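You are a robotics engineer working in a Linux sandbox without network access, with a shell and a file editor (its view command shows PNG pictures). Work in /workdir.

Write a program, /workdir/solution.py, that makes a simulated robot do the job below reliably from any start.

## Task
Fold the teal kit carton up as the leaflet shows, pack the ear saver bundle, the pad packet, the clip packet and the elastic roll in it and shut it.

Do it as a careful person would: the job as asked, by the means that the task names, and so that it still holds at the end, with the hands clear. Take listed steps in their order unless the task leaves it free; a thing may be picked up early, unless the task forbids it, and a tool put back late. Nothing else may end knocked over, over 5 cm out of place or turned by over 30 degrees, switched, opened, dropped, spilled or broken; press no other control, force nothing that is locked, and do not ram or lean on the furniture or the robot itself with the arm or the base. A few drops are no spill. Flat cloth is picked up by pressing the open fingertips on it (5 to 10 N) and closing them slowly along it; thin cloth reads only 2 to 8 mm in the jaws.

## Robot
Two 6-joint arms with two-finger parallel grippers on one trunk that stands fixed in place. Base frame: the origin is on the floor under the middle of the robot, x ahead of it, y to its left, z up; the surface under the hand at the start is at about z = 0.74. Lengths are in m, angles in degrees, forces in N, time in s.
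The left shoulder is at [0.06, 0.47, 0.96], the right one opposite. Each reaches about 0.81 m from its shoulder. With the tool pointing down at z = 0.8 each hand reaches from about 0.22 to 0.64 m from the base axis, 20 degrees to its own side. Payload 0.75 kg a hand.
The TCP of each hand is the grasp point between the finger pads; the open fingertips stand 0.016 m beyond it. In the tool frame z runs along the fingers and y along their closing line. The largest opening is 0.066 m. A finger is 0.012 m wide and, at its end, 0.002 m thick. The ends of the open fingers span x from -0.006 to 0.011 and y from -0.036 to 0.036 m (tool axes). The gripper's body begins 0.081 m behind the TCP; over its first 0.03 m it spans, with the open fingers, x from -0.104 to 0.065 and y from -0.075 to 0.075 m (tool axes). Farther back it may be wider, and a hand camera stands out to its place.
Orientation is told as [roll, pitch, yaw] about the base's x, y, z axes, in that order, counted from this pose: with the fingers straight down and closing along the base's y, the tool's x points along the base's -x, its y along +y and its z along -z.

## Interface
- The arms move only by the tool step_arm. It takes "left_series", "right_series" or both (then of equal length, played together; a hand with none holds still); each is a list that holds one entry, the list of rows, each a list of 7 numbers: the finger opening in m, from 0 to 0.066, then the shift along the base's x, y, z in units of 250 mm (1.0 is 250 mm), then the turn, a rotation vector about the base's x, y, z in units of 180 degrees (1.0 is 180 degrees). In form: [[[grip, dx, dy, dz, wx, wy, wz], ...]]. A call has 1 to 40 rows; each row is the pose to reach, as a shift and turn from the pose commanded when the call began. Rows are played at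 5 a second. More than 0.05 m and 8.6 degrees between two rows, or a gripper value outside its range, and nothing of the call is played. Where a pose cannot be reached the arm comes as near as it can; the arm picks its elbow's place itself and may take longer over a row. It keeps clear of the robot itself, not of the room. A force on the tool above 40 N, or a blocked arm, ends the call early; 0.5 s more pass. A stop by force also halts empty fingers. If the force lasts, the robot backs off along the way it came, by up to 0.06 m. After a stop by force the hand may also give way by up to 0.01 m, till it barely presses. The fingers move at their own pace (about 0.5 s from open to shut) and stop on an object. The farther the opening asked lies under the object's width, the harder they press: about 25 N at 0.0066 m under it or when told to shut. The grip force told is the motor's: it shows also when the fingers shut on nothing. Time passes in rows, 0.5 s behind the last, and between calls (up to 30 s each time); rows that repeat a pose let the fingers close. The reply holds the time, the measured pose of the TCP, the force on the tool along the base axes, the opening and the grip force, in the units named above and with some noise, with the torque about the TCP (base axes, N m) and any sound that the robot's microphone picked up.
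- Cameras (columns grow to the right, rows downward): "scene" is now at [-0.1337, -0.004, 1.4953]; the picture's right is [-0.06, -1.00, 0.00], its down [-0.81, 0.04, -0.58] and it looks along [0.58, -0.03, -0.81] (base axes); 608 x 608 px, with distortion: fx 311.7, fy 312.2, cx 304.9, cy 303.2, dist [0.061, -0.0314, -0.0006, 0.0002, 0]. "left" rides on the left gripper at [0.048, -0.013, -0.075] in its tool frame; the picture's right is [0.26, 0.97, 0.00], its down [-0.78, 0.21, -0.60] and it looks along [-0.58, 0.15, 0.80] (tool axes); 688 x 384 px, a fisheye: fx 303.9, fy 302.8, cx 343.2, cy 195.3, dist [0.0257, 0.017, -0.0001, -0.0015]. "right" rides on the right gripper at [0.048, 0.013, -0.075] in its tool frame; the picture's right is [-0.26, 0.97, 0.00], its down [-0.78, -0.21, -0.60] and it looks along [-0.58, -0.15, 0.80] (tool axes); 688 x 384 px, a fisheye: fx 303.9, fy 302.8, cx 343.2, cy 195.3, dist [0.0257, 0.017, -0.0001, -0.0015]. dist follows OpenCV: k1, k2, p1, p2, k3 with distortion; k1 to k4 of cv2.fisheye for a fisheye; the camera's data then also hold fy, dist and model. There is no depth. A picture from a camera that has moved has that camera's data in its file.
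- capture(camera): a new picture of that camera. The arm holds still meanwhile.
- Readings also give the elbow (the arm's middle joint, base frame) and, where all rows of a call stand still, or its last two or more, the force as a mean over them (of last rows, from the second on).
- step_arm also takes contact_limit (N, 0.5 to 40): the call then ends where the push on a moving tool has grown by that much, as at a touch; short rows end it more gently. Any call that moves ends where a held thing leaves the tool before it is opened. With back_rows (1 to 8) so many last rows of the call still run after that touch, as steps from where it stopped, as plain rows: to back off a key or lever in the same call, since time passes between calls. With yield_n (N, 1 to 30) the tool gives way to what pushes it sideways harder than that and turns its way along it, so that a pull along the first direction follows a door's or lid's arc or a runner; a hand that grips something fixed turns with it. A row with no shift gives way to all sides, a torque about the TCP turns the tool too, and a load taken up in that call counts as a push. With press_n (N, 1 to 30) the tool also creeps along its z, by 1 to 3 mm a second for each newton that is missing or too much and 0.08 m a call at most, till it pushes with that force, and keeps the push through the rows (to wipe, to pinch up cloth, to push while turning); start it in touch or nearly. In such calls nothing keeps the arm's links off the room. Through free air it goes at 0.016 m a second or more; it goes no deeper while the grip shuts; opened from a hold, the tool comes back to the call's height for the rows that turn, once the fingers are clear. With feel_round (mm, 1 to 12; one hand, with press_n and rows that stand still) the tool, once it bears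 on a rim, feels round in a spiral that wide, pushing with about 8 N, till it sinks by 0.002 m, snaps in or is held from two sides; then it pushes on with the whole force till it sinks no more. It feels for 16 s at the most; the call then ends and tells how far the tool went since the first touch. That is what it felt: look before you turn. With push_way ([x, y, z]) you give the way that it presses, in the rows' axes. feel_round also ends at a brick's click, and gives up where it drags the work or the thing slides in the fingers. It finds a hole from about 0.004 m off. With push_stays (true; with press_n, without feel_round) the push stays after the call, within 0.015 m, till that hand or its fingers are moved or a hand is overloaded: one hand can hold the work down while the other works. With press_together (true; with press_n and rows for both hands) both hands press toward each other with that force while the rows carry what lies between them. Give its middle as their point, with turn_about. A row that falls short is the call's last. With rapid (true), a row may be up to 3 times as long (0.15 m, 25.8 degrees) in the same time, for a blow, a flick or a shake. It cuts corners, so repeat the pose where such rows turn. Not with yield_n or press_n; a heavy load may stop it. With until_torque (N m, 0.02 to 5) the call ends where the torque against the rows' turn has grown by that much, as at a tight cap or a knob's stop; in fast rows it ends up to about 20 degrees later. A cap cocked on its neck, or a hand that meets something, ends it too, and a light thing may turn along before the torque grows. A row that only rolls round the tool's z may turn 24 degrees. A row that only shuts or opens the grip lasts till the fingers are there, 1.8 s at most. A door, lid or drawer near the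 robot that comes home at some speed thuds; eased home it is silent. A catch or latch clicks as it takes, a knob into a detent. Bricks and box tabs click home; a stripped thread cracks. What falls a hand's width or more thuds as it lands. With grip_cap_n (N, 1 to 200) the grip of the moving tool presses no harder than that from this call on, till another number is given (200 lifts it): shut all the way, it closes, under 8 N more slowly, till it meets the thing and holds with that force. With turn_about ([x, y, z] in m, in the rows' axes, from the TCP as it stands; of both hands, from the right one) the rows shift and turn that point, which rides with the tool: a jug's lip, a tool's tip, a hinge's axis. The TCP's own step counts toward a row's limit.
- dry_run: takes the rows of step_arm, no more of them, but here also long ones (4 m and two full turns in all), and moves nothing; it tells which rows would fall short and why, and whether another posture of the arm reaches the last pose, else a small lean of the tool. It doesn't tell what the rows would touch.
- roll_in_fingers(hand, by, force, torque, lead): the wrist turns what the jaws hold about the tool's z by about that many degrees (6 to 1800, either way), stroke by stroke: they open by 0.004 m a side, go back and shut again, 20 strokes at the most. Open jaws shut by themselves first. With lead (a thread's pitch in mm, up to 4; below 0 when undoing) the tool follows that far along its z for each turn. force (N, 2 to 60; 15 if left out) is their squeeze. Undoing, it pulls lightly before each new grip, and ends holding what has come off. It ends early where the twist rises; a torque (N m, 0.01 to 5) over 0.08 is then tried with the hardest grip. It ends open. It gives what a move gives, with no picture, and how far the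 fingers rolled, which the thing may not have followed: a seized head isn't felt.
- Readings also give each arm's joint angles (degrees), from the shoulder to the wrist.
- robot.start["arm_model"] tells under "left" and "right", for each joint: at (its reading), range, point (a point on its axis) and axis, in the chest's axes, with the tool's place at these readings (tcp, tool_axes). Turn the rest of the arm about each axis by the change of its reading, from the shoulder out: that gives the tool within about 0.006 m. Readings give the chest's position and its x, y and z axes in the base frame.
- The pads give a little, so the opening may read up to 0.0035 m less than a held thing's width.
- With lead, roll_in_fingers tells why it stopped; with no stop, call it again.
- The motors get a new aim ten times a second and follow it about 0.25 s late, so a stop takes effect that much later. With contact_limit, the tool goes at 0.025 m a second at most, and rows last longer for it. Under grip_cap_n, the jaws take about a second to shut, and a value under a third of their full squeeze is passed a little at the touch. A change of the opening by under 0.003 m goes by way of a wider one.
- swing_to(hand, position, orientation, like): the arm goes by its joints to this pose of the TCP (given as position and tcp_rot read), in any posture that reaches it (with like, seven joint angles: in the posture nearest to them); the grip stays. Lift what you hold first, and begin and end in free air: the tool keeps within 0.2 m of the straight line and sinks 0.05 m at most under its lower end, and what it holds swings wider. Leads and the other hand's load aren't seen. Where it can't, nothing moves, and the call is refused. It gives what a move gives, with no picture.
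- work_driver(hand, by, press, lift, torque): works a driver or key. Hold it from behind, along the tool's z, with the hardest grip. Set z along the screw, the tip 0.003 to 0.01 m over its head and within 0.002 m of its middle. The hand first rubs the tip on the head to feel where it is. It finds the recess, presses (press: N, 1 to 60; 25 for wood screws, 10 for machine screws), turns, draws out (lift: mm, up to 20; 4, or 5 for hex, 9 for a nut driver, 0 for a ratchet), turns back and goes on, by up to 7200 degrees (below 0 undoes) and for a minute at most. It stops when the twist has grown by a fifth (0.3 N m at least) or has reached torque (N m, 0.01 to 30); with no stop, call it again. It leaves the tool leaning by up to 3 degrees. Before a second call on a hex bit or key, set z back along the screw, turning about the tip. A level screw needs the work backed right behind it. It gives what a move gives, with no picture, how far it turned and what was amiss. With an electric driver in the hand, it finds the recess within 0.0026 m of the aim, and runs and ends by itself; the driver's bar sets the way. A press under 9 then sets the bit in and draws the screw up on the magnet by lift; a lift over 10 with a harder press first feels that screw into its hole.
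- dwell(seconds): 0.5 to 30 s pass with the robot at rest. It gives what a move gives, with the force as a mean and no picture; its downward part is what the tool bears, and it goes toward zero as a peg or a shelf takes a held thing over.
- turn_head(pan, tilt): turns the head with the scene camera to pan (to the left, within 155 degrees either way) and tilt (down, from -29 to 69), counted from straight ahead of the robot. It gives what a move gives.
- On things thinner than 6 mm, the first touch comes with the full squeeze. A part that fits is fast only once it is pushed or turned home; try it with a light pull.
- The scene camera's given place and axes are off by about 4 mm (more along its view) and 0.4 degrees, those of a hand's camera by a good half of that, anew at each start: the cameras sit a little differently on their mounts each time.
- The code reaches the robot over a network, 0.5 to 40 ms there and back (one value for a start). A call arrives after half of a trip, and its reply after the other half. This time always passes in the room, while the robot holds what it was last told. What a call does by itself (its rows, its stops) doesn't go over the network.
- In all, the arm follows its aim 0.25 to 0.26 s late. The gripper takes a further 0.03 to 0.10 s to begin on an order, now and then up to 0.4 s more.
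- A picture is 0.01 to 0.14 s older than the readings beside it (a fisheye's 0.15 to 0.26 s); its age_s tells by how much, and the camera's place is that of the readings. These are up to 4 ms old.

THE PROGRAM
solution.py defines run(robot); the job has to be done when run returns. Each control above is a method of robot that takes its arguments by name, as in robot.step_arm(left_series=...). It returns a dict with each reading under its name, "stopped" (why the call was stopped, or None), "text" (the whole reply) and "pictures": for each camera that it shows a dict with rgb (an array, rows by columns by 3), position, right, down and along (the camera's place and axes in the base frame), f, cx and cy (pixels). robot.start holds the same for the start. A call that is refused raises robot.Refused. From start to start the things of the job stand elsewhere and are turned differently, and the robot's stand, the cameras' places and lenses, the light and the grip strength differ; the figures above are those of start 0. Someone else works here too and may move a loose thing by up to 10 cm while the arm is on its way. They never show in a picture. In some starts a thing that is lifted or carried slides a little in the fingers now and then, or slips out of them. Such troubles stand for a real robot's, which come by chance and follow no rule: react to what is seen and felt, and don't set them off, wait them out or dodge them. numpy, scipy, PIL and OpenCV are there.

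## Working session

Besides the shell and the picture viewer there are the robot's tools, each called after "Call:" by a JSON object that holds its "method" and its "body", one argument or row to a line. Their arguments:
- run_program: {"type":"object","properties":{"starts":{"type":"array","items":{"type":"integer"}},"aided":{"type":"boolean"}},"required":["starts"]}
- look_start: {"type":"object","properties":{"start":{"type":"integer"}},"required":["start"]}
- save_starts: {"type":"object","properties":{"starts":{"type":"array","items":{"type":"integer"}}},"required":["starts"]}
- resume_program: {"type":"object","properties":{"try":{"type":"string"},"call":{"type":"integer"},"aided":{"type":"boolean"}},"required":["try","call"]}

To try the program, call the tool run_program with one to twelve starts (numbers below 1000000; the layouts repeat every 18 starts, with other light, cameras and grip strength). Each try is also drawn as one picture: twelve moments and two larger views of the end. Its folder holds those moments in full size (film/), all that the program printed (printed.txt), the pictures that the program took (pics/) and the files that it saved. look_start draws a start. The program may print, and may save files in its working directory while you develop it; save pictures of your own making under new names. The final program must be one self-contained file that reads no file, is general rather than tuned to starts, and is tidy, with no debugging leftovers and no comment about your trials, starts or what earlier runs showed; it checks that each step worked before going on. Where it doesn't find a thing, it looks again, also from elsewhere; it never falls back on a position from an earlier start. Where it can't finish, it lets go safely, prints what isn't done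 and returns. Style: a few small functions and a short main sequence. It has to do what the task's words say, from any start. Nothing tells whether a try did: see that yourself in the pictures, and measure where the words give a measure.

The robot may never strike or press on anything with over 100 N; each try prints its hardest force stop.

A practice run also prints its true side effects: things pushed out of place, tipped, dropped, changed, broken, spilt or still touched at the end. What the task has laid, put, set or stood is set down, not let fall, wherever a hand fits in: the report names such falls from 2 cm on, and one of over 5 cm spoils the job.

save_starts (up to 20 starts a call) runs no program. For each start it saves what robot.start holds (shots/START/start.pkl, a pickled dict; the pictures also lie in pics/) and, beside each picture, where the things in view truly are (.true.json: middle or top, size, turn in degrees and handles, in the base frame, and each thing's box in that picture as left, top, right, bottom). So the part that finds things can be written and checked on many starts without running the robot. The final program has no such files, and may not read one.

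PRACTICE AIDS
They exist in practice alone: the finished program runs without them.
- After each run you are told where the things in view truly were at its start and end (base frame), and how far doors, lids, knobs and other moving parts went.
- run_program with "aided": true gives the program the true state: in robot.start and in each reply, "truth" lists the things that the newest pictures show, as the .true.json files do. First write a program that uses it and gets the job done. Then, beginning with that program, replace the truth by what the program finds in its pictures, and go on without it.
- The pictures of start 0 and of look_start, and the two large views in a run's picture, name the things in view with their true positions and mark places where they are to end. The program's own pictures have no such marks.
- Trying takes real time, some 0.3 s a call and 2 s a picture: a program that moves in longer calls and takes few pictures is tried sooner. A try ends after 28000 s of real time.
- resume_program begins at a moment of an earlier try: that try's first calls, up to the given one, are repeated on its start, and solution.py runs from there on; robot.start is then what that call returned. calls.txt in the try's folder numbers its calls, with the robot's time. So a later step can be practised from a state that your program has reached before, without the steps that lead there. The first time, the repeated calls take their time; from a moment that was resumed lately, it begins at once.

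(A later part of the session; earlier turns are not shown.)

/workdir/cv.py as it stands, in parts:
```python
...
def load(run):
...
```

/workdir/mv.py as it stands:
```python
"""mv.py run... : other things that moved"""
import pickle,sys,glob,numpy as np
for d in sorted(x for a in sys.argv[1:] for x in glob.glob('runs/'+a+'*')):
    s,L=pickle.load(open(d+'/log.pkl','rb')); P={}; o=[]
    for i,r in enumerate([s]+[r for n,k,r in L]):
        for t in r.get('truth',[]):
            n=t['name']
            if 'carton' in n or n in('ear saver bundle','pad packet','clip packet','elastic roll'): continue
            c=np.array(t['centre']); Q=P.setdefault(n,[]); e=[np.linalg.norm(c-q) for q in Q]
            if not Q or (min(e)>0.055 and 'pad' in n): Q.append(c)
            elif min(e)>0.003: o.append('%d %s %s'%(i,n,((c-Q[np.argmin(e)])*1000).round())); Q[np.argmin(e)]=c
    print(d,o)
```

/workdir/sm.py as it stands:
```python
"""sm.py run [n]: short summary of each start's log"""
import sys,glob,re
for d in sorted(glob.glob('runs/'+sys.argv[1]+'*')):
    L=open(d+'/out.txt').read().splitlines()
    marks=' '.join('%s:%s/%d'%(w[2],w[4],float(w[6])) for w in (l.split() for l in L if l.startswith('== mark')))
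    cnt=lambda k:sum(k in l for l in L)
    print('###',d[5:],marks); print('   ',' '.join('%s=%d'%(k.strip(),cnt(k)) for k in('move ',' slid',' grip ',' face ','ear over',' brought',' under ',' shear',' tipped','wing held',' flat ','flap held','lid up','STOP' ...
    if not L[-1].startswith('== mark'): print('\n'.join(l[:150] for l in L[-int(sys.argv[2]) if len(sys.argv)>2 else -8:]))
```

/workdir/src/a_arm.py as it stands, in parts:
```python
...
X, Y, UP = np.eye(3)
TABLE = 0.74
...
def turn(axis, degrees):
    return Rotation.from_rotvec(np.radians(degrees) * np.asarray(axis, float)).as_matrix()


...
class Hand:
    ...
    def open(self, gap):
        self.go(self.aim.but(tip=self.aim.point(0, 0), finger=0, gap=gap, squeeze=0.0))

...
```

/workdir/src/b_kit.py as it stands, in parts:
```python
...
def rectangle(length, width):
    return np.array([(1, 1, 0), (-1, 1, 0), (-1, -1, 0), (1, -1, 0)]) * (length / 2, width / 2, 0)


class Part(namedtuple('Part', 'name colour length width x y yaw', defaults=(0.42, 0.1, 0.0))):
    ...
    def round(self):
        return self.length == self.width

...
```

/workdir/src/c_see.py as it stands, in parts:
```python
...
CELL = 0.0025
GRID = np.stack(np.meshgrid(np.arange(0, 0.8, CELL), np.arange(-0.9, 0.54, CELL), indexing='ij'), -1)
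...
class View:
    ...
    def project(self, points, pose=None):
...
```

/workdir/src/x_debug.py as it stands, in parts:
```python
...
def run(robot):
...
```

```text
truly, at the start (base frame, m): teal kit carton middle [0.416, -0.192, 0.741], turned 147.0 degrees; ear saver bundle middle [0.381, 0.146, 0.75], turned -176.0 degrees; teal kit carton inside top [0.415, -0.194, 0.743], turned 147.0 degrees; pad packet middle [0.519, 0.286, 0.751], turned 116.0 degrees; clip packet middle [0.238, 0.269, 0.751], turned -61.0 degrees; elastic roll middle [0.574, 0.088, 0.75], turned -160.0 degrees; teal kit carton right side middle [0.313, -0.125, 0.741], turned to 0.0 degrees (shut 90.0, open 0.0); wide pad middle [0.245, 0.38, 0.749], turned -85.0 degrees; shield visor middle [0.499, 0.49, 0.82], turned -93.0 degrees; teal kit carton right front ear middle [0.383, -0.018, 0.741], turned to -0.0 degrees (shut 90.0, open 0.0); teal kit carton right back ear middle [0.243, -0.232, 0.741], turned to 0.0 degrees (shut 90.0, open 0.0); chin guard middle [0.391, 0.49, 0.747], turned -88.0 degrees; wide pad middle [0.245, 0.45, 0.749], turned -88.0 degrees; temple pad middle [0.3, 0.515, 0.749], turned -86.0 degrees; teal kit carton front wall middle [0.486, -0.085, 0.741], turned to -0.0 degrees (shut 90.0, open 0.0); teal kit carton back wall middle [0.346, -0.3, 0.741], turned to -0.0 degrees (shut 90.0, open 0.0)
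truly, at the end (base frame, m): teal kit carton middle [0.377, -0.023, 0.741], turned 179.0 degrees; teal kit carton inside top [0.377, -0.024, 0.743], turned 179.0 degrees; wide pad middle [0.245, 0.38, 0.749], turned -85.0 degrees; wide pad middle [0.245, 0.45, 0.749], turned -88.0 degrees; temple pad middle [0.3, 0.515, 0.749], turned -86.0 degrees; chin guard middle [0.391, 0.49, 0.747], turned -88.0 degrees; wide pad middle [0.245, 0.52, 0.749], turned -94.0 degrees; shield visor middle [0.499, 0.49, 0.82], turned -93.0 degrees; temple pad middle [0.3, 0.58, 0.749], turned -93.0 degrees; wide pad middle [0.245, 0.59, 0.749], turned -87.0 degrees; teal kit carton back wall middle [0.374, -0.125, 0.768], turned to 87.7 degrees (shut 90.0, open 0.0); teal kit carton wall top middle [0.379, 0.076, 0.794], turned to 91.7 degrees (shut 90.0, open 0.0); teal kit carton front wall middle [0.379, 0.079, 0.768], turned to 89.5 degrees (shut 90.0, open 0.0); teal kit carton inner wall middle [0.379, 0.072, 0.768], turned to 87.5 degrees (shut 90.0, open 0.0); teal kit carton lid middle [0.377, -0.03, 0.793], turned to 93.4 degrees (shut 90.0, open 0.0); teal kit carton right lid wing middle [0.288, -0.024, 0.772], turned to 98.7 degrees (shut 90.0, open 0.0)
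truly, parts that move: teal kit carton right side turns from 90 (shut) to 0 (open) degrees: 0 at the start, -0.1 to 151 on the way, 91.2 at the end; teal kit carton right front ear turns from 90 (shut) to 0 (open) degrees: -0 at the start, -39.4 to 151.1 on the way, 89.6 at the end; teal kit carton right back ear turns from 90 (shut) to 0 (open) degrees: 0 at the start, -39.8 to 172 on the way, 89.5 at the end; teal kit carton front wall turns from 90 (shut) to 0 (open) degrees: -0 at the start, -0.3 to 90.5 on the way, 89.5 at the end; teal kit carton back wall turns from 90 (shut) to 0 (open) degrees: -0 at the start, -3.1 to 90.5 on the way, 87.7 at the end; teal kit carton lid turns from 90 (shut) to 0 (open) degrees: 0 at the start, -1.6 to 93.4 on the way, 93.4 at the end; teal kit carton left lid wing turns from 90 (shut) to 0 (open) degrees: 0 at the start, 0 to 167.2 on the way, 95.9 at the end; teal kit carton right lid wing turns from 90 (shut) to 0 (open) degrees: 0 at the start, 0 to 171.3 on the way, 98.7 at the end

start 118: the program ran to its end; ended at 887 s after 458 calls; force stops 0; side effects: none; picture: runs/107_start118/film.png
truly, at the start (base frame, m): teal kit carton middle [0.315, -0.141, 0.741], turned -176.0 degrees; ear saver bundle middle [0.256, 0.166, 0.75], turned 128.0 degrees; teal kit carton inside top [0.315, -0.142, 0.743], turned -176.0 degrees; pad packet middle [0.483, 0.163, 0.751], turned 15.0 degrees; clip packet middle [0.577, 0.136, 0.751], turned -96.0 degrees; elastic roll middle [0.552, 0.015, 0.75], turned -52.0 degrees; teal kit carton left side middle [0.438, -0.133, 0.741], turned to 0.0 degrees (shut 90.0, open 0.0); teal kit carton front wall middle [0.307, -0.013, 0.741], turned to -0.0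 degrees (shut 90.0, open 0.0); teal kit carton wall top middle [0.305, 0.017, 0.741], turned to -0.0 degrees (shut 90.0, open 0.0); teal kit carton right side middle [0.192, -0.148, 0.741], turned to 0.0 degrees (shut 90.0, open 0.0); teal kit carton left front ear middle [0.43, -0.006, 0.741], turned to -0.0 degrees (shut 90.0, open 0.0); teal kit carton back wall middle [0.323, -0.269, 0.741], turned to -0.0 degrees (shut 90.0, open 0.0); teal kit carton inner wall middle [0.303, 0.047, 0.741], turned to 0.0 degrees (shut 90.0, open 0.0); teal kit carton left back ear middle [0.446, -0.26, 0.741], turned to 0.0 degrees (shut 90.0, open 0.0); teal kit carton right front ear middle [0.184, -0.021, 0.741], turned to -0.0 degrees (shut 90.0, open 0.0); teal kit carton right back ear middle [0.2, -0.276, 0.741], turned to 0.0 degrees (shut 90.0, open 0.0)
truly, at the end (base frame, m): teal kit carton middle [0.368, -0.017, 0.741], turned 179.0 degrees; teal kit carton inside top [0.368, -0.019, 0.743], turned 179.0 degrees; wide pad middle [0.245, 0.38, 0.749], turned -85.0 degrees; wide pad middle [0.245, 0.45, 0.749], turned -88.0 degrees; temple pad middle [0.3, 0.515, 0.749], turned -86.0 degrees; chin guard middle [0.391, 0.49, 0.747], turned -88.0 degrees; wide pad middle [0.245, 0.52, 0.749], turned -94.0 degrees; shield visor middle [0.499, 0.491, 0.82], turned -93.0 degrees; temple pad middle [0.3, 0.58, 0.749], turned -93.0 degrees; wide pad middle [0.245, 0.59, 0.749], turned -87.0 degrees; teal kit carton back wall middle [0.367, -0.12, 0.768], turned to 87.7 degrees (shut 90.0, open 0.0); teal kit carton wall top middle [0.37, 0.081, 0.794], turned to 94.6 degrees (shut 90.0, open 0.0); teal kit carton front wall middle [0.37, 0.085, 0.768], turned to 89.5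 degrees (shut 90.0, open 0.0); teal kit carton inner wall middle [0.37, 0.078, 0.768], turned to 84.6 degrees (shut 90.0, open 0.0); teal kit carton lid flap middle [0.37, 0.073, 0.769], turned to 86.5 degrees (shut 90.0, open 0.0); teal kit carton lid middle [0.368, -0.024, 0.793], turned to 93.3 degrees (shut 90.0, open 0.0)
truly, parts that move: teal kit carton left side turns from 90 (shut) to 0 (open) degrees: 0 at the start, -0.1 to 143.8 on the way, 90.9 at the end; teal kit carton front wall turns from 90 (shut) to 0 (open) degrees: -0 at the start, -0 to 91.3 on the way, 89.5 at the end; teal kit carton wall top turns from 90 (shut) to 0 (open) degrees: -0 at the start, -0.1 to 106.4 on the way, 94.6 at the end; teal kit carton right side turns from 90 (shut) to 0 (open) degrees: 0 at the start, -0.1 to 150.2 on the way, 90.4 at the end; teal kit carton left front ear turns from 90 (shut) to 0 (open) degrees: -0 at the start, -16.6 to 155.6 on the way, 89.6 at the end; teal kit carton back wall turns from 90 (shut) to 0 (open) degrees: -0 at the start, -2.8 to 90.5 on the way, 87.7 at the end; teal kit carton inner wall turns from 90 (shut) to 0 (open) degrees: 0 at the start, -0.1 to 109.7 on the way, 84.6 at the end; teal kit carton left back ear turns from 90 (shut) to 0 (open) degrees: 0 at the start, -16.9 to 172 on the way, 89.5 at the end

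start 121: the program ran to its end; ended at 933 s after 476 calls; force stops 2, the hardest at 40 N; side effects: none; picture: runs/107_start121/film.png
truly, at the start (base frame, m): teal kit carton middle [0.419, -0.347, 0.741], turned 159.0 degrees; ear saver bundle middle [0.415, 0.153, 0.75], turned -166.0 degrees; teal kit carton inside top [0.419, -0.349, 0.743], turned 159.0 degrees; pad packet middle [0.492, -0.039, 0.751], turned 26.0 degrees; clip packet middle [0.616, -0.043, 0.751], turned -139.0 degrees; elastic roll middle [0.37, -0.008, 0.75], turned -162.0 degrees; teal kit carton right side middle [0.304, -0.303, 0.741], turned to 0.0 degrees (shut 90.0, open 0.0); teal kit carton front wall middle [0.465, -0.227, 0.741], turned to -0.0 degrees (shut 90.0, open 0.0); teal kit carton wall top middle [0.475, -0.199, 0.741], turned to -0.0 degrees (shut 90.0, open 0.0); teal kit carton right front ear middle [0.349, -0.184, 0.741], turned to -0.0 degrees (shut 90.0, open 0.0); teal kit carton left side middle [0.534, -0.391, 0.741], turned to 0.0 degrees (shut 90.0, open 0.0); teal kit carton inner wall middle [0.486, -0.172, 0.741], turned to 0.0 degrees (shut 90.0, open 0.0); teal kit carton back wall middle [0.374, -0.467, 0.741], turned to -0.0 degrees (shut 90.0, open 0.0); teal kit carton left front ear middle [0.579, -0.271, 0.741], turned to -0.0 degrees (shut 90.0, open 0.0); teal kit carton right back ear middle [0.259, -0.423, 0.741], turned to 0.0 degrees (shut 90.0, open 0.0); teal kit carton left back ear middle [0.489, -0.51, 0.741], turned to 0.0 degrees (shut 90.0, open 0.0)
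truly, at the end (base frame, m): teal kit carton middle [0.371, -0.02, 0.741], turned 179.0 degrees; teal kit carton inside top [0.371, -0.022, 0.743], turned 179.0 degrees; wide pad middle [0.295, 0.37, 0.749], turned -94.0 degrees; wide pad middle [0.295, 0.44, 0.749], turned -87.0 degrees; temple pad middle [0.35, 0.43, 0.749], turned -93.0 degrees; temple pad middle [0.35, 0.365, 0.749], turned -86.0 degrees; wide pad middle [0.295, 0.3, 0.749], turned -88.0 degrees; chin guard middle [0.441, 0.34, 0.747], turned -88.0 degrees; wide pad middle [0.295, 0.23, 0.749], turned -85.0 degrees; shield visor middle [0.549, 0.34, 0.82], turned -93.0 degrees; teal kit carton back wall middle [0.369, -0.123, 0.768], turned to 87.8 degrees (shut 90.0, open 0.0); teal kit carton wall top middle [0.373, 0.078, 0.794], turned to 91.6 degrees (shut 90.0, open 0.0); teal kit carton front wall middle [0.373, 0.082, 0.768], turned to 89.5 degrees (shut 90.0, open 0.0); teal kit carton inner wall middle [0.373, 0.075, 0.768], turned to 87.6 degrees (shut 90.0, open 0.0); teal kit carton lid middle [0.371, -0.027, 0.792], turned to 93.9 degrees (shut 90.0, open 0.0); teal kit carton right lid wing middle [0.284, -0.022, 0.771], turned to 101.8 degrees (shut 90.0, open 0.0)
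truly, parts that move: teal kit carton right side turns from 90 (shut) to 0 (open) degrees: 0 at the start, -0.1 to 147.9 on the way, 90.2 at the end; teal kit carton front wall turns from 90 (shut) to 0 (open) degrees: -0 at the start, -0 to 90.5 on the way, 89.5 at the end; teal kit carton wall top turns from 90 (shut) to 0 (open) degrees: -0 at the start, -0.1 to 92 on the way, 91.6 at the end; teal kit carton right front ear turns from 90 (shut) to 0 (open) degrees: -0 at the start, -27.8 to 153.6 on the way, 89.6 at the end; teal kit carton left side turns from 90 (shut) to 0 (open) degrees: 0 at the start, -0.1 to 143.4 on the way, 90.8 at the end; teal kit carton inner wall turns from 90 (shut) to 0 (open) degrees: 0 at the start, -0.1 to 116.8 on the way, 87.6 at the end; teal kit carton back wall turns from 90 (shut) to 0 (open) degrees: -0 at the start, -3.8 to 90.5 on the way, 87.8 at the end; teal kit carton left front ear turns from 90 (shut) to 0 (open) degrees: -0 at the start, -15.8 to 151.5 on the way, 89.6 at the end

start 122: the program ran to its end; ended at 913 s after 470 calls; force stops 1, the hardest at 40 N; side effects: none; picture: runs/107_start122/film.png
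truly, at the start (base frame, m): teal kit carton middle [0.41, -0.268, 0.741], turned -149.0 degrees; ear saver bundle middle [0.314, 0.107, 0.75], turned -76.0 degrees; teal kit carton inside top [0.411, -0.27, 0.743], turned -149.0 degrees; pad packet middle [0.519, -0.006, 0.751], turned -108.0 degrees; clip packet middle [0.425, 0.132, 0.751], turned -82.0 degrees; elastic roll middle [0.399, 0.039, 0.75], turned 87.0 degrees; teal kit carton front wall middle [0.343, -0.158, 0.741], turned to -0.0 degrees (shut 90.0, open 0.0); teal kit carton wall top middle [0.328, -0.133, 0.741], turned to -0.0 degrees (shut 90.0, open 0.0); teal kit carton inner wall middle [0.313, -0.108, 0.741], turned to 0.0 degrees (shut 90.0, open 0.0); teal kit carton right front ear middle [0.239, -0.223, 0.741], turned to -0.0 degrees (shut 90.0, open 0.0); teal kit carton right side middle [0.304, -0.332, 0.741], turned to 0.0 degrees (shut 90.0, open 0.0); teal kit carton left front ear middle [0.449, -0.095, 0.741], turned to -0.0 degrees (shut 90.0, open 0.0); teal kit carton left side middle [0.515, -0.204, 0.741], turned to 0.0 degrees (shut 90.0, open 0.0); wide pad middle [0.295, 0.23, 0.749], turned -85.0 degrees; teal kit carton back wall middle [0.476, -0.378, 0.741], turned to -0.0 degrees (shut 90.0, open 0.0); teal kit carton right back ear middle [0.371, -0.441, 0.741], turned to 0.0 degrees (shut 90.0, open 0.0)
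truly, at the end (base frame, m): teal kit carton middle [0.372, -0.009, 0.741], turned -180.0 degrees; teal kit carton inside top [0.372, -0.011, 0.743], turned -180.0 degrees; wide pad middle [0.295, 0.37, 0.749], turned -94.0 degrees; wide pad middle [0.295, 0.44, 0.749], turned -87.0 degrees; temple pad middle [0.35, 0.43, 0.749], turned -93.0 degrees; temple pad middle [0.35, 0.365, 0.749], turned -86.0 degrees; wide pad middle [0.295, 0.3, 0.749], turned -88.0 degrees; chin guard middle [0.441, 0.34, 0.747], turned -88.0 degrees; wide pad middle [0.295, 0.23, 0.749], turned -85.0 degrees; shield visor middle [0.549, 0.34, 0.82], turned -93.0 degrees; teal kit carton back wall middle [0.372, -0.112, 0.768], turned to 87.7 degrees (shut 90.0, open 0.0); teal kit carton wall top middle [0.372, 0.09, 0.794], turned to 92.5 degrees (shut 90.0, open 0.0); teal kit carton front wall middle [0.372, 0.093, 0.768], turned to 89.5 degrees (shut 90.0, open 0.0); teal kit carton inner wall middle [0.372, 0.086, 0.768], turned to 86.7 degrees (shut 90.0, open 0.0); teal kit carton lid middle [0.372, -0.016, 0.792], turned to 93.5 degrees (shut 90.0, open 0.0); teal kit carton right lid wing middle [0.284, -0.013, 0.771], turned to 99.1 degrees (shut 90.0, open 0.0)
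truly, parts that move: teal kit carton front wall turns from 90 (shut) to 0 (open) degrees: -0 at the start, -0 to 90.5 on the way, 89.5 at the end; teal kit carton wall top turns from 90 (shut) to 0 (open) degrees: -0 at the start, -0.1 to 92.8 on the way, 92.5 at the end; teal kit carton inner wall turns from 90 (shut) to 0 (open) degrees: 0 at the start, -0.1 to 109.3 on the way, 86.7 at the end; teal kit carton right front ear turns from 90 (shut) to 0 (open) degrees: -0 at the start, -29 to 150.8 on the way, 89.6 at the end; teal kit carton right side turns from 90 (shut) to 0 (open) degrees: 0 at the start, 0 to 148.5 on the way, 90.2 at the end; teal kit carton left front ear turns from 90 (shut) to 0 (open) degrees: -0 at the start, -16.8 to 152.3 on the way, 89.6 at the end; teal kit carton left side turns from 90 (shut) to 0 (open) degrees: 0 at the start, -0.1 to 143.8 on the way, 91 at the end; teal kit carton back wall turns from 90 (shut) to 0 (open) degrees: -0 at the start, -3.1 to 90.5 on the way, 87.7 at the end

start 124: the program ran to its end; ended at 839 s after 422 calls; force stops 4, the hardest at 40 N; side effects: none; picture: runs/107_start124/film.png
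truly, at the start (base frame, m): teal kit carton middle [0.319, -0.16, 0.741], turned 172.0 degrees; ear saver bundle middle [0.297, 0.149, 0.75], turned -81.0 degrees; teal kit carton inside top [0.319, -0.161, 0.743], turned 172.0 degrees; pad packet middle [0.541, 0.161, 0.751], turned -109.0 degrees; clip packet middle [0.338, 0.27, 0.751], turned -143.0 degrees; elastic roll middle [0.408, 0.135, 0.75], turned -61.0 degrees; shield visor middle [0.499, 0.441, 0.82], turned -93.0 degrees; chin guard middle [0.391, 0.44, 0.747], turned -88.0 degrees; teal kit carton front wall middle [0.338, -0.033, 0.741], turned to -0.0 degrees (shut 90.0, open 0.0); teal kit carton right front ear middle [0.216, -0.016, 0.741], turned to -0.0 degrees (shut 90.0, open 0.0); teal kit carton wall top middle [0.342, -0.003, 0.741], turned to -0.0 degrees (shut 90.0, open 0.0); wide pad middle [0.245, 0.33, 0.749], turned -85.0 degrees; teal kit carton inner wall middle [0.346, 0.026, 0.741], turned to 0.0 degrees (shut 90.0, open 0.0); temple pad middle [0.3, 0.465, 0.749], turned -86.0 degrees; teal kit carton right side middle [0.197, -0.142, 0.741], turned to 0.0 degrees (shut 90.0, open 0.0); wide pad middle [0.245, 0.4, 0.749], turned -88.0 degrees
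truly, at the end (base frame, m): teal kit carton middle [0.373, -0.026, 0.741], turned 176.0 degrees; teal kit carton inside top [0.373, -0.028, 0.743], turned 176.0 degrees; wide pad middle [0.245, 0.4, 0.749], turned -88.0 degrees; temple pad middle [0.3, 0.465, 0.749], turned -86.0 degrees; wide pad middle [0.245, 0.33, 0.749], turned -85.0 degrees; chin guard middle [0.391, 0.44, 0.747], turned -88.0 degrees; wide pad middle [0.245, 0.47, 0.749], turned -94.0 degrees; shield visor middle [0.499, 0.441, 0.82], turned -93.0 degrees; temple pad middle [0.3, 0.53, 0.749], turned -93.0 degrees; wide pad middle [0.245, 0.54, 0.749], turned -87.0 degrees; teal kit carton back wall middle [0.366, -0.129, 0.768], turned to 87.7 degrees (shut 90.0, open 0.0); teal kit carton wall top middle [0.38, 0.072, 0.794], turned to 90.8 degrees (shut 90.0, open 0.0); teal kit carton front wall middle [0.38, 0.075, 0.768], turned to 89.5 degrees (shut 90.0, open 0.0); teal kit carton inner wall middle [0.38, 0.068, 0.768], turned to 88.5 degrees (shut 90.0, open 0.0); teal kit carton lid flap middle [0.379, 0.064, 0.769], turned to 86.7 degrees (shut 90.0, open 0.0); leaflet middle [0.683, -0.334, 0.873], turned -91.0 degrees
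truly, parts that move: teal kit carton front wall turns from 90 (shut) to 0 (open) degrees: -0 at the start, -0 to 90.8 on the way, 89.5 at the end; teal kit carton right front ear turns from 90 (shut) to 0 (open) degrees: -0 at the start, -33.3 to 150.2 on the way, 89.6 at the end; teal kit carton wall top turns from 90 (shut) to 0 (open) degrees: -0 at the start, -0.1 to 96.5 on the way, 90.8 at the end; teal kit carton inner wall turns from 90 (shut) to 0 (open) degrees: 0 at the start, -0.1 to 108.7 on the way, 88.5 at the end; teal kit carton right side turns from 90 (shut) to 0 (open) degrees: 0 at the start, -0.1 to 149.8 on the way, 91.2 at the end; teal kit carton lid turns from 90 (shut) to 0 (open) degrees: 0 at the start, -1.8 to 93.1 on the way, 93.1 at the end; teal kit carton left lid wing turns from 90 (shut) to 0 (open) degrees: 0 at the start, 0 to 172 on the way, 101.2 at the end; teal kit carton back wall turns from 90 (shut) to 0 (open) degrees: -0 at the start, -2.7 to 90.5 on the way, 87.7 at the end

start 125: the program ran to its end; ended at 905 s after 469 calls; force stops 5, the hardest at 40 N; side effects: none; picture: runs/107_start125/film.png
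truly, at the start (base frame, m): teal kit carton middle [0.311, -0.16, 0.741], turned 170.0 degrees; ear saver bundle middle [0.248, 0.143, 0.75], turned -76.0 degrees; teal kit carton inside top [0.311, -0.161, 0.743], turned 170.0 degrees; pad packet middle [0.297, 0.274, 0.751], turned -135.0 degrees; clip packet middle [0.352, 0.132, 0.751], turned -80.0 degrees; elastic roll middle [0.443, 0.167, 0.75], turned -6.0 degrees; teal kit carton front wall middle [0.333, -0.033, 0.741], turned to -0.0 degrees (shut 90.0, open 0.0); teal kit carton left side middle [0.433, -0.181, 0.741], turned to 0.0 degrees (shut 90.0, open 0.0); teal kit carton wall top middle [0.339, -0.004, 0.741], turned to -0.0 degrees (shut 90.0, open 0.0); teal kit carton right side middle [0.19, -0.138, 0.741], turned to -0.0 degrees (shut 90.0, open 0.0); teal kit carton left front ear middle [0.454, -0.055, 0.741], turned to -0.0 degrees (shut 90.0, open 0.0); teal kit carton inner wall middle [0.344, 0.025, 0.741], turned to -0.0 degrees (shut 90.0, open 0.0); teal kit carton back wall middle [0.289, -0.286, 0.741], turned to -0.0 degrees (shut 90.0, open 0.0); teal kit carton right front ear middle [0.212, -0.013, 0.741], turned to -0.0 degrees (shut 90.0, open 0.0); wide pad middle [0.245, 0.38, 0.749], turned -85.0 degrees; teal kit carton left back ear middle [0.411, -0.306, 0.741], turned to 0.0 degrees (shut 90.0, open 0.0)
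truly, at the end (base frame, m): teal kit carton middle [0.369, -0.012, 0.741], turned 178.0 degrees; teal kit carton inside top [0.369, -0.013, 0.743], turned 178.0 degrees; wide pad middle [0.245, 0.38, 0.749], turned -85.0 degrees; wide pad middle [0.245, 0.45, 0.749], turned -88.0 degrees; temple pad middle [0.3, 0.515, 0.749], turned -86.0 degrees; wide pad middle [0.245, 0.52, 0.749], turned -94.0 degrees; chin guard middle [0.391, 0.49, 0.747], turned -88.0 degrees; shield visor middle [0.499, 0.49, 0.82], turned -93.0 degrees; temple pad middle [0.3, 0.58, 0.749], turned -93.0 degrees; wide pad middle [0.245, 0.59, 0.749], turned -87.0 degrees; teal kit carton back wall middle [0.365, -0.114, 0.768], turned to 87.7 degrees (shut 90.0, open 0.0); teal kit carton wall top middle [0.372, 0.087, 0.794], turned to 92.3 degrees (shut 90.0, open 0.0); teal kit carton front wall middle [0.372, 0.09, 0.768], turned to 89.5 degrees (shut 90.0, open 0.0); teal kit carton inner wall middle [0.372, 0.083, 0.768], turned to 86.9 degrees (shut 90.0, open 0.0); teal kit carton lid middle [0.368, -0.019, 0.792], turned to 93.5 degrees (shut 90.0, open 0.0); teal kit carton right lid wing middle [0.28, -0.013, 0.772], turned to 98.7 degrees (shut 90.0, open 0.0)
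truly, parts that move: teal kit carton front wall turns from 90 (shut) to 0 (open) degrees: -0 at the start, -0 to 90.5 on the way, 89.5 at the end; teal kit carton left side turns from 90 (shut) to 0 (open) degrees: 0 at the start, -0.1 to 144.7 on the way, 90.9 at the end; teal kit carton wall top turns from 90 (shut) to 0 (open) degrees: -0 at the start, -0.1 to 94.3 on the way, 92.3 at the end; teal kit carton right side turns from 90 (shut) to 0 (open) degrees: -0 at the start, -0.1 to 148.5 on the way, 91.2 at the end; teal kit carton left front ear turns from 90 (shut) to 0 (open) degrees: -0 at the start, -18.7 to 153.6 on the way, 89.6 at the end; teal kit carton inner wall turns from 90 (shut) to 0 (open) degrees: -0 at the start, -0 to 110 on the way, 86.9 at the end; teal kit carton back wall turns from 90 (shut) to 0 (open) degrees: -0 at the start, -2.7 to 90.5 on the way, 87.7 at the end; teal kit carton right front ear turns from 90 (shut) to 0 (open) degrees: -0 at the start, -29 to 152.1 on the way, 89.6 at the end
```

```bash
cd /workdir; python3 sm.py 107 7
```

```text
### 107_start110 1:33/50 2:39/52 3:101/153 4:221/381 5:254/466 6:300/577 7:317/608 8:336/650 9:371/749 10:437/840 11:466/895
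    move=10 slid=2 grip=2 face=2 ear over=4 brought=0 under=2 shear=1 tipped=1 wing held=2 flat=2 flap held=1 lid up=1 STOP=5 mismatch=0 not seen=2
### 107_start112 1:33/49 2:39/51 3:77/112 4:188/325 5:221/408 6:242/464 7:259/495 8:299/577 9:334/677
    move=23 slid=2 grip=2 face=2 ear over=4 brought=0 under=1 shear=1 tipped=2 wing held=2 flat=2 flap held=1 lid up=0 STOP=3 mismatch=0 not seen=0
move clip packet left yaw -90 roll 0 lean 0 to 0.280 0.160 -90
   clip 283,160/-90 s0.47 err -3,-2/0 z11
658 at part l e1,1,-1 F-1 g60.7/0 
660 carried l e1,0,-1 F-3 g38.9/15 
   clip 283,160/-88 s0.48 err -3,-1/2 z11
667 see 382,-100/176.2 err -5,-1/-0.8 wt=68(91) iw=99(88) rbe=82(90) lfe=82(90)
FAILED the parts could not be put in
### 107_start113 1:33/50 2:39/52 3:105/157 4:207/366 5:240/450 6:283/558 7:303/591 8:322/633 9:363/748 10:421/836 11:450/890
    move=10 slid=2 grip=2 face=2 ear over=4 brought=0 under=2 shear=1 tipped=1 wing held=2 flat=3 flap held=1 lid up=1 STOP=1 mismatch=0 not seen=1
### 107_start114 1:33/50 2:39/52 3:53/77 4:162/291 5:195/375 6:216/428 7:249/485 8:268/527 9:309/640 10:367/730 11:396/784
    move=5 slid=2 grip=2 face=2 ear over=4 brought=0 under=1 shear=2 tipped=1 wing held=2 flat=3 flap held=1 lid up=1 STOP=2 mismatch=0 not seen=0
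### 107_start115 1:33/50 2:41/54
    move=1 slid=0 grip=0 face=0 ear over=0 brought=0 under=0 shear=0 tipped=0 wing held=0 flat=0 flap held=0 lid up=0 STOP=0 mismatch=0 not seen=0
== mark 1 call 33 t 50.0 C392,-112,741/157/0
   ear  278,270/44 s0.41 err 10,12/3 z10
   pad  545,148/-6 s0.33 err 0,-0/0 z11
   clip 457,225/78 s0.42 err 1,6/-1 z11
   elas 308,148/0 s0.43 err -1,4/0 z10
== mark 2 call 41 t 54.7 
FAILED there is no way to move the pad packet
### 107_start116 1:33/49 2:39/51 3:89/131 4:197/344 5:230/429 6:277/541 7:294/571 8:313/613 9:348/711
    move=8 slid=2 grip=2 face=2 ear over=4 brought=0 under=2 shear=1 tipped=1 wing held=2 flat=2 flap held=1 lid up=0 STOP=8 mismatch=0 not seen=0
   elas 512,222/-10 s0.70 err -1,-3/0 z10
STOP 9 stopped in row 8 (left hand): the force on the tool passed its limit at 40 N (th
STOP 8 stopped in row 7 (left hand): the force on the tool passed its limit at 40 N (th
STOP 8 stopped in row 8 (left hand): the force on the tool passed its limit at 40 N (th
STOP 7 stopped in row 7 (left hand): the force on the tool passed its limit at 40 N (th
STOP 7 stopped in row 7 (left hand): the force on the tool passed its limit at 40 N (th
FAILED the left arm is blocked
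### 107_start117 1:33/50 2:39/52 3:67/97 4:190/328 5:223/413 6:244/468 7:261/499 8:280/540 9:315/640 10:373/732 11:402/786
    move=6 slid=2 grip=3 face=2 ear over=4 brought=0 under=1 shear=1 tipped=1 wing held=2 flat=2 flap held=1 lid up=1 STOP=2 mismatch=0 not seen=1
### 107_start118 1:33/49 2:39/51 3:77/112 4:200/344 5:233/428 6:280/541 7:297/573 8:316/614 9:357/730 10:429/833 11:458/887
    move=8 slid=2 grip=2 face=2 ear over=4 brought=0 under=2 shear=1 tipped=1 wing held=2 flat=3 flap held=1 lid up=1 STOP=4 mismatch=0 not seen=0
### 107_start121 1:33/50 2:39/52 3:121/190 4:234/412 5:267/496 6:310/602 7:327/633 8:346/675 9:390/794 10:447/879 11:476/933
    move=11 slid=2 grip=2 face=2 ear over=4 brought=0 under=2 shear=1 tipped=1 wing held=2 flat=3 flap held=1 lid up=1 STOP=4 mismatch=0 not seen=1
### 107_start122 1:33/50 2:39/52 3:118/177 4:236/410 5:269/494 6:312/600 7:329/629 8:348/671 9:383/770 10:441/858 11:470/913
    move=10 slid=3 grip=2 face=2 ear over=4 brought=0 under=2 shear=1 tipped=1 wing held=2 flat=2 flap held=1 lid up=1 STOP=2 mismatch=0 not seen=1
### 107_start124 1:33/50 2:39/52 3:65/91 4:178/308 5:211/392 6:258/506 7:275/537 8:294/579 9:335/694 10:393/785 11:422/839
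    move=6 slid=2 grip=2 face=2 ear over=4 brought=0 under=2 shear=1 tipped=1 wing held=2 flat=3 flap held=1 lid up=1 STOP=4 mismatch=0 not seen=0
### 107_start125 1:33/49 2:39/51 3:65/89 4:211/359 5:244/444 6:296/568 7:313/597 8:335/642 9:382/763 10:440/850 11:469/904
    move=6 slid=2 grip=2 face=3 ear over=4 brought=1 under=2 shear=1 tipped=1 wing held=2 flat=3 flap held=1 lid up=1 STOP=9 mismatch=0 not seen=0
```

```bash
cd /workdir; cp -r src old/src_0850; sed -n '/== mark 5/,/== mark 6/p' runs/107_start110/out.txt | cut -c1-150;  grep -h -E ' (pinch|rolled) ' runs/107_*/out.txt | cut -c1-110; python3 mv.py 107
```

```text
== mark 5 call 254 t 466.6 C371,-122,741/180/0
258 see 376,-123/180.2 err 5,-1/0.2
262 under l e3,4,-1 F-1 g0.0/8 rs=81 C367,-127,761/179/9
267 see 375,-128/180.2 err 6,-0/0.2
269 hold r e-1,0,1 F20 g0.0/24 rs=86 fw=6 wt=3 iw=2 C369,-129,741/180/0
STOP 40 stopped in row 39 (left hand): the force on the tool passed its limit at 40 N (t
274 rolled l e4,-13,31 F12 g55.9/28 rs=84 rfe=88 fw=79 wt=55 iw=50 lfe=88 
275 pinch l e4,-13,35 F14 g55.5/26 fw=72 wt=48 iw=57 
279 see 377,-141/179.9 err 7,-1/-0.1 fw=39(43) wt=67(38) iw=11(37)
283 see 375,-140/179.7 err 5,-0/-0.3 wt=66(38) iw=11(37)
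287 under l e1,0,0 F-1 g0.0/26 rs=81 rfe=82 fw=42 wt=38 iw=37 lfe=81 C369,-140,761/180/8
292 see 380,-141/179.7 err 10,0/-0.3 wt=65(38) iw=10(37)
294 hold r e-1,0,1 F21 g0.0/0 rs=86 C370,-140,741/180/0
296 rolled l e-1,-2,4 F2 g19.0/5 rs=89 rfe=90 fw=89 wt=84 iw=81 ls=89 lfe=90 
297 pinch l e-1,-3,7 F-1 g11.4/33 wt=67 iw=110 
   SOUND 299 click, click
== mark 6 call 300 t 577.7 wt=80 iw=100 C369,-24,742/180/0
274 rolled l e4,-13,31 F12 g55.9/28 rs=84 rfe=88 fw=79 wt=55 iw=50 lfe=88 
275 pinch l e4,-13,35 F14 g55.5/26 fw=72 wt=48 iw=57 
296 rolled l e-1,-2,4 F2 g19.0/5 rs=89 rfe=90 fw=89 wt=84 iw=81 ls=89 lfe=90 
297 pinch l e-1,-3,7 F-1 g11.4/33 wt=67 iw=110 
238 rolled l e-3,-8,7 F0 g20.5/18 ls=90 lfe=90 fw=89 wt=95 iw=65 rs=90 rfe=90 C381,-135,741/178/0
239 pinch l e-4,-7,11 F1 g11.2/29 wt=70 iw=108 C380,-133,741/178/0
257 rolled l e6,-12,31 F13 g56.4/26 iw=41 wt=65 fw=76 rfe=88 rs=86 ls=86 lfe=88 C372,-140,741/178/0
258 pinch l e6,-12,36 F17 g55.4/30 iw=54 wt=49 fw=70 rs=88 
279 rolled l e-2,-1,2 F0 g22.1/19 iw=64 wt=96 fw=89 rfe=90 rs=90 ls=90 lfe=90 
280 pinch l e-1,-1,6 F2 g10.8/33 iw=109 wt=70 ls=88 
212 rolled l e-4,-8,7 F0 g20.4/9 iw=66 fw=89 wt=95 rs=90 rfe=90 lfe=90 ls=90 C375,-128,741/181/0
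213 pinch l e-5,-7,10 F0 g12.6/21 iw=103 wt=71 
251 rolled l e4,-17,43 F18 g18.7/0 fw=90 rfe=97 wt=80 ls=88 iw=7 lfe=97 C376,-130,741/177/0
252 pinch l e6,-18,43 F13 g0.0/26 rs=90 wt=91 ls=90 iw=5 
273 rolled l e-3,-4,5 F-3 g20.6/16 rs=90 fw=89 rfe=90 wt=96 ls=90 iw=64 lfe=90 
274 pinch l e-2,-4,10 F1 g11.8/27 wt=70 iw=106 
240 rolled l e-3,-7,7 F1 g20.8/14 rs=90 rfe=90 fw=89 wt=96 iw=64 lfe=90 ls=90 C374,-135,741/178/0
241 pinch l e-3,-7,11 F2 g11.2/32 wt=70 iw=108 
254 rolled l e6,-11,44 F29 g30.0/33 ls=87 fw=58 wt=102 lfe=86 rfe=86 C374,-133,741/179/0
255 pinch l e9,-17,49 F19 g0.0/24 ls=90 fw=42 wt=106 rs=90 lfe=108 iw=12 rfe=108 
276 rolled l e0,-4,7 F0 g21.1/16 ls=91 fw=89 wt=96 rs=90 lfe=90 iw=64 rfe=90 
277 pinch l e0,-4,11 F-2 g11.5/28 wt=70 iw=107 
284 rolled l e5,-13,23 F5 g50.8/23 rs=84 fw=83 wt=35 rfe=88 iw=82 lfe=88 C369,-128,741/180/0
285 pinch l e3,-13,28 F9 g51.7/24 fw=77 ls=85 iw=79 
306 rolled l e1,-5,18 F11 g26.6/20 rs=85 fw=89 wt=41 rfe=90 ls=85 iw=105 lfe=90 
307 pinch l e4,-4,21 F10 g11.2/16 rs=88 fw=90 wt=58 ls=88 iw=117 
286 rolled l e4,-13,21 F3 g51.1/22 fw=82 wt=35 iw=79 rfe=88 rs=84 lfe=88 C371,-127,741/180/0
287 pinch l e2,-12,27 F7 g52.2/23 fw=76 iw=76 ls=84 C370,-125,741/180/0
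308 rolled l e-3,-2,1 F1 g21.2/12 fw=89 wt=88 iw=75 rfe=90 rs=89 lfe=90 ls=89 
309 pinch l e-3,-2,5 F0 g10.8/22 wt=69 iw=109 
232 rolled l e10,-12,42 F21 g18.6/2 fw=91 rfe=96 wt=77 iw=13 lfe=97 ls=87 C375,-142,741/177/0
233 pinch l e11,-13,44 F17 g0.0/26 rfe=98 wt=82 iw=9 
254 rolled l e-2,-4,6 F2 g21.0/16 fw=89 rfe=90 wt=96 iw=63 rs=90 lfe=90 ls=90 
255 pinch l e-2,-4,9 F4 g11.4/28 wt=70 iw=108 C376,-144,741/177/0
261 rolled l e8,-15,41 F17 g55.4/26 fw=75 ls=85 wt=65 rs=85 lfe=87 iw=40 rfe=87 C373,-139,741/179/0
262 pinch l e9,-15,47 F22 g55.7/26 fw=70 iw=35 
292 rolled l e-2,-2,3 F0 g21.5/16 fw=89 ls=90 wt=94 rs=90 lfe=90 iw=66 rfe=90 
293 pinch l e-1,-2,7 F1 g11.3/24 ls=88 wt=70 iw=108 C380,-122,741/180/0
runs/107_start110 ['42 shield visor [ -6. -13.   0.]']
runs/107_start112 []
runs/107_start113 ['47 shield visor [ 2. -2.  3.]', '49 shield visor [-2.  4. -3.]', '98 shield visor [11. 21.  0.]', '102 shield visor [-4.  4.  0.]', '104 chin guard [-11.   4.   0.]', '367 shield visor [ 58. -13. -48.]']
runs/107_start114 []
runs/107_start115 []
runs/107_start116 ['46 shield visor [ 1. 11.  0.]', '47 shield visor [ 4. 16.  0.]', '394 shield visor [2. 4. 0.]', '396 shield visor [ 8. -8.  6.]', '399 shield visor [ 4. -3.  1.]']
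runs/107_start117 []
runs/107_start118 []
runs/107_start121 []
runs/107_start122 []
runs/107_start124 ['103 leaflet [4. 0. 0.]', '106 leaflet [10.  0.  0.]', '107 leaflet [4. 0. 0.]']
runs/107_start125 []
```

```bash
cd /workdir; echo 113; grep -E '^move|not seen|STOP' runs/107_start113/out.txt | cut -c1-120; echo 116; grep -E '^move|not seen' runs/107_start116/out.txt | cut -c1-120; echo 112;  sed -n '/== mark 7/,/== mark 8/p' runs/107_start112/out.txt | cut -c1-150;  grep -E '^move|not seen' runs/107_start112/out.txt | cut -c1-120 | head -8; cat cv.py
```

```text
113
move clip packet left yaw 322 roll 0 lean 30 to 0.485 0.170 -90
move pad packet left yaw 0 roll 14 lean 0 to 0.435 0.225 -90
move pad packet left yaw -2 roll 14 lean 10 to 0.435 0.225 -90
move elastic roll left yaw 260 roll -9 lean 0 to 0.345 0.175 -90
  part not seen
move elastic roll left yaw 690 roll 9 lean 0 to 0.345 0.175 -90
move ear saver bundle left yaw -62 roll 0 lean 0 to 0.500 0.255 -90
STOP 3 stopped in row 3 (left hand): the held thing left the tool; the commanded pose i
move ear saver bundle left yaw 90 roll 0 lean 12 to 0.385 0.027 0
move pad packet left yaw -90 roll 0 lean 12 to 0.420 -0.038 -90
move clip packet left yaw 2 roll 0 lean 12 to 0.340 -0.073 -90
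move elastic roll left yaw -50 roll 0 lean 12 to 0.343 -0.015 -90
116
move clip packet left yaw -50 roll 0 lean 30 to 0.500 0.155 -90
move elastic roll left yaw 390 roll 9 lean 0 to 0.510 0.220 -90
move ear saver bundle left yaw 250 roll 0 lean 0 to 0.355 0.210 -90
move pad packet left yaw 248 roll 0 lean 0 to 0.430 0.190 -90
move ear saver bundle left yaw -90 roll 0 lean 12 to 0.375 0.025 0
move pad packet left yaw -88 roll 0 lean 12 to 0.417 -0.040 -90
move clip packet left yaw -94 roll 0 lean 12 to 0.335 -0.075 -90
move elastic roll left yaw -10 roll 0 lean 12 to 0.338 -0.015 -90
112
== mark 7 call 259 t 495.3 
261 tipped l e-1,0,-3 F-2 g8.3/33 l=-2 C394,-23,761/181/8
267 see 398,-6/179.0 err -2,-0/-1.0 rfe=80(90)
269 seated l e-2,3,-1 F23 g0.0/26 l=0 C400,-6,742/180/0
272 hold l e-1,1,0 F21 g0.0/26 
274 lid held r e-1,0,0 F-2 g0.0/26 
278 see 394,-7/179.8 err -6,-2/-0.2 rfe=80(90)
282 tipped l e-1,0,-3 F-2 g8.3/33 l=-2 C398,-5,764/180/9
288 see 396,-6/179.8 err -3,-2/-0.2 bw=9(0) rfe=79(90)
290 seated l e-2,3,-1 F21 g0.0/26 wt=92 iw=87 l=3 C399,-4,748/180/4
293 hold l e0,2,0 F19 g0.0/26 l=6 C398,-2,741/180/0
295 lid held r e0,-1,-1 F-2 g2.0/32 l=11 
297 upright r e0,-1,3 F-5 g2.0/33 bw=83 l=6 
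== mark 8 call 299 t 577.7 l=4 
move pad packet left yaw 270 roll -10 lean 10 to 0.500 0.160 -90
move elastic roll left yaw 350 roll 0 lean 0 to 0.415 0.175 -90
move clip packet left yaw -52 roll 0 lean 0 to 0.280 0.160 -90
move ear saver bundle left yaw -6 roll 0 lean 12 to 0.390 0.047 0
move ear saver bundle left yaw 0 roll 0 lean 12 to 0.385 -0.048 0
move pad packet left yaw -92 roll 0 lean 18 to 0.350 -0.108 -90
move clip packet left yaw -90 roll 0 lean 0 to 0.280 0.160 -90
move clip packet left yaw -90 roll 0 lean 0 to 0.280 0.160 -90
"""cv.py run call... : picture and colour maps of those captures"""
import pickle,sys,glob
src=''.join(open(f).read() for f in sorted(glob.glob('src/[a-c]_*.py'))); exec(src); say=print
def load(run):
    d=glob.glob('runs/'+run+'*')[0]
    s,L=pickle.load(open(d+'/log.pkl','rb')); st=pickle.load(open(d+'/states.pkl','rb'))['end'][1]
    V={}; last=s; T={}
    for i,(n,k,r) in enumerate(L,1):
        T.update({t['name']:t for t in r.get('truth',[])})
        if 'left_position' in r: last=r
        if n=='capture':
            c=k['camera']; j=['scene','left','right'].index(c); h=None
            if j: h=Hand.__new__(Hand); h.side=c; h.offsets=st['off'][j-1]; h.reply=last
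            cam=Camera(c,h); cam.error=st['err'][j]; V[i]=View(cam,r['pictures'][c]); V[i].T=dict(T); V[i].belief=r.get('belief')
    return V
COL={'wood':(90,140,180),'teal':(160,160,0),'purple':(200,0,160),'green':(0,200,0),'black':(255,255,255),'yellow':(0,255,255)}
def chart(v):
    im=np.zeros(GRID.shape[:2]+(3,))
    for k,c in COL.items(): w=np.nan_to_num(v.colours[k]*1.0)[...,None]; im=im*(1-w)+w*c
    return im.astype('uint8')[40:280,300:][::-1,::-1]
if __name__=='__main__':
    V=load(sys.argv[1]); R=[]
    for i in map(int,sys.argv[2:]):
        while i not in V: i+=1
        v=V[i]; a=v.rgb[:,:,::-1].astype('uint8'); a=a[::-1,::-1] if v.camera.hand else a[130:400,30:514]
        R.append(np.hstack([cv2.resize(a,(688,384)),cv2.resize(chart(v),(442,384),interpolation=0)]))
    cv2.imwrite('pics/a.png',np.vstack(R))
```

```bash
cd /workdir; cat > cl.py <<'E'
"""cl.py run...: overview picture with clutter"""
import sys; A=sys.argv[1:]
exec(open('cv.py').read().split("if __name__")[0])
R=[]
for a in A:
    V=load(a); st=pickle.load(open(glob.glob('runs/'+a+'*')[0]+'/states.pkl','rb'))[2][1]; v=V[34]
    px=v.project(np.dstack([GRID,np.full(GRID.shape[:2],TABLE)])).astype(np.float32)
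    px=cv2.resize(px,None,fx=2,fy=2); im=cv2.remap(v.rgb,px,None,cv2.INTER_CUBIC).clip(0,255).astype('uint8')[:,:,::-1].copy()
    c=cv2.resize(st['clutter'].astype('uint8'),None,fx=2,fy=2,interpolation=0)
    cv2.drawContours(im,cv2.findContours(c,cv2.RETR_LIST,cv2.CHAIN_APPROX_NONE)[0],-1,(0,0,255),1)
    t=[t for i in V for n,t in V[i].T.items() if n=='shield visor'][0]; print(t)
    for p in rectangle(*t['size'][:2])@turn(UP,t['yaw']).T+t['centre']: cv2.circle(im,tuple(((p[:2]-GRID[0,0])/CELL*2).astype(int)[::-1].tolist()),3,(255,0,0),-1)
    R.append(im[140:,660:][::-1,::-1])
cv2.imwrite('pics/a.png',np.hstack(R))
E
python3 cl.py 107_start113 107_start116 107_start115
```

```text
{'name': 'shield visor', 'centre': [0.549, 0.341, 0.82], 'size': [0.182, 0.064, 0.16], 'yaw': -93.0, 'tilt': 0, 'foot_top_z': [0.74, 0.9], 'handles': [[0.58, 0.339, 0.885]]}
{'name': 'shield visor', 'centre': [0.549, 0.34, 0.82], 'size': [0.182, 0.064, 0.16], 'yaw': -93.0, 'tilt': 0, 'foot_top_z': [0.74, 0.9], 'handles': [[0.581, 0.339, 0.885]]}
{'name': 'shield visor', 'centre': [0.499, 0.49, 0.82], 'size': [0.182, 0.064, 0.16], 'yaw': -93.0, 'tilt': 0, 'foot_top_z': [0.74, 0.9], 'handles': [[0.531, 0.489, 0.885]]}
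```

View /workdir/pics/a.png

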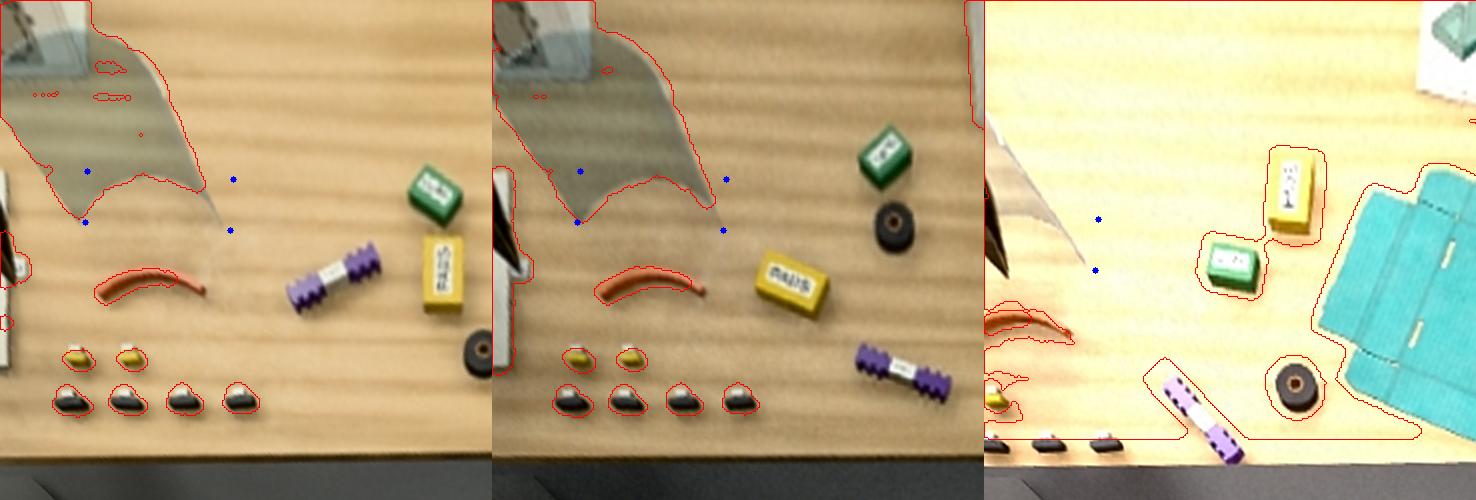

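```bash
cd /workdir; cat > t1.py <<'E'
exec(open('cv.py').read().split("if __name__")[0])
V=load('107_start115'); v=V[34]
for p in [(0.25,0),(0.3,0.05),(0.35,0.3),(0.45,0.3),(0.55,0.3),(0.65,0.2),(0.7,0),(0.62,0.55),(0.7,0.56),(0.58,0.5),(0.3,-0.6),(0.6,-0.3)]:
    u=v.project(np.r_[p,TABLE]).astype(int); print(p,v.rgb[u[1]-1:u[1]+2,u[0]-1:u[0]+2].mean((0,1)).round())
import os
out=[]
for f in sorted(glob.glob('shots/*/start.pkl'))+sorted(glob.glob('runs/10[17]*/log.pkl')):
    s=pickle.load(open(f,'rb')); s=s[0] if isinstance(s,tuple) else s
    out.append('%s:%s'%(f.split('/')[1][-3:],np.median(s['pictures']['scene']['rgb'][215:235,200:400].reshape(-1,3),0).astype(int).tolist()))
print(' '.join(out).replace(', ',','))
E
python3 t1.py
```

```text
(0.25, 0) [253. 249. 181.]
(0.3, 0.05) [175. 212. 182.]
(0.35, 0.3) [255. 255. 216.]
(0.45, 0.3) [254. 255. 219.]
(0.55, 0.3) [254. 254. 211.]
(0.65, 0.2) [254. 253. 195.]
(0.7, 0) [252. 244. 192.]
(0.62, 0.55) [133. 114.  82.]
(0.7, 0.56) [254. 255. 199.]
(0.58, 0.5) [229. 207. 169.]
(0.3, -0.6) [254. 247. 172.]
(0.6, -0.3) [247. 212. 152.]
0:[36,35,29] 1:[179,155,131] 10:[164,142,102] 11:[77,88,85] 12:[112,98,73] 13:[215,179,149] 14:[63,137,125] 15:[212,181,139] 16:[150,160,159] 17:[168,139,95] 198:[88,89,90] 199:[181,157,129] 2:[183,210,206] 200:[202,170,137] 201:[87,87,75] 202:[180,152,109] 203:[195,152,95] 204:[83,82,70] 205:[152,139,95] 206:[178,169,126] 207:[169,149,110] 208:[188,158,109] 209:[164,141,101] 210:[206,175,125] 211:[152,137,104] 212:[111,110,79] 213:[169,141,100] 214:[79,84,80] 215:[102,96,79] 216:[121,145,152] 217:[107,90,65] 3:[206,167,122] 4:[189,158,109] 5:[123,115,98] 6:[146,169,163] 7:[183,161,116] 8:[76,79,78] 9:[197,159,125] 109:[194,160,133] 111:[46,113,87] 117:[185,155,106] 120:[166,155,132] 122:[67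,131,128] 123:[184,153,107] 110:[199,169,123] 112:[218,176,121] 113:[123,117,90] 114:[223,183,134] 115:[100,92,85] 116:[132,155,157] 117:[185,155,106] 118:[40,45,48] 121:[46,124,113] 122:[67,131,128] 124:[84,81,72] 125:[108,113,94]
```

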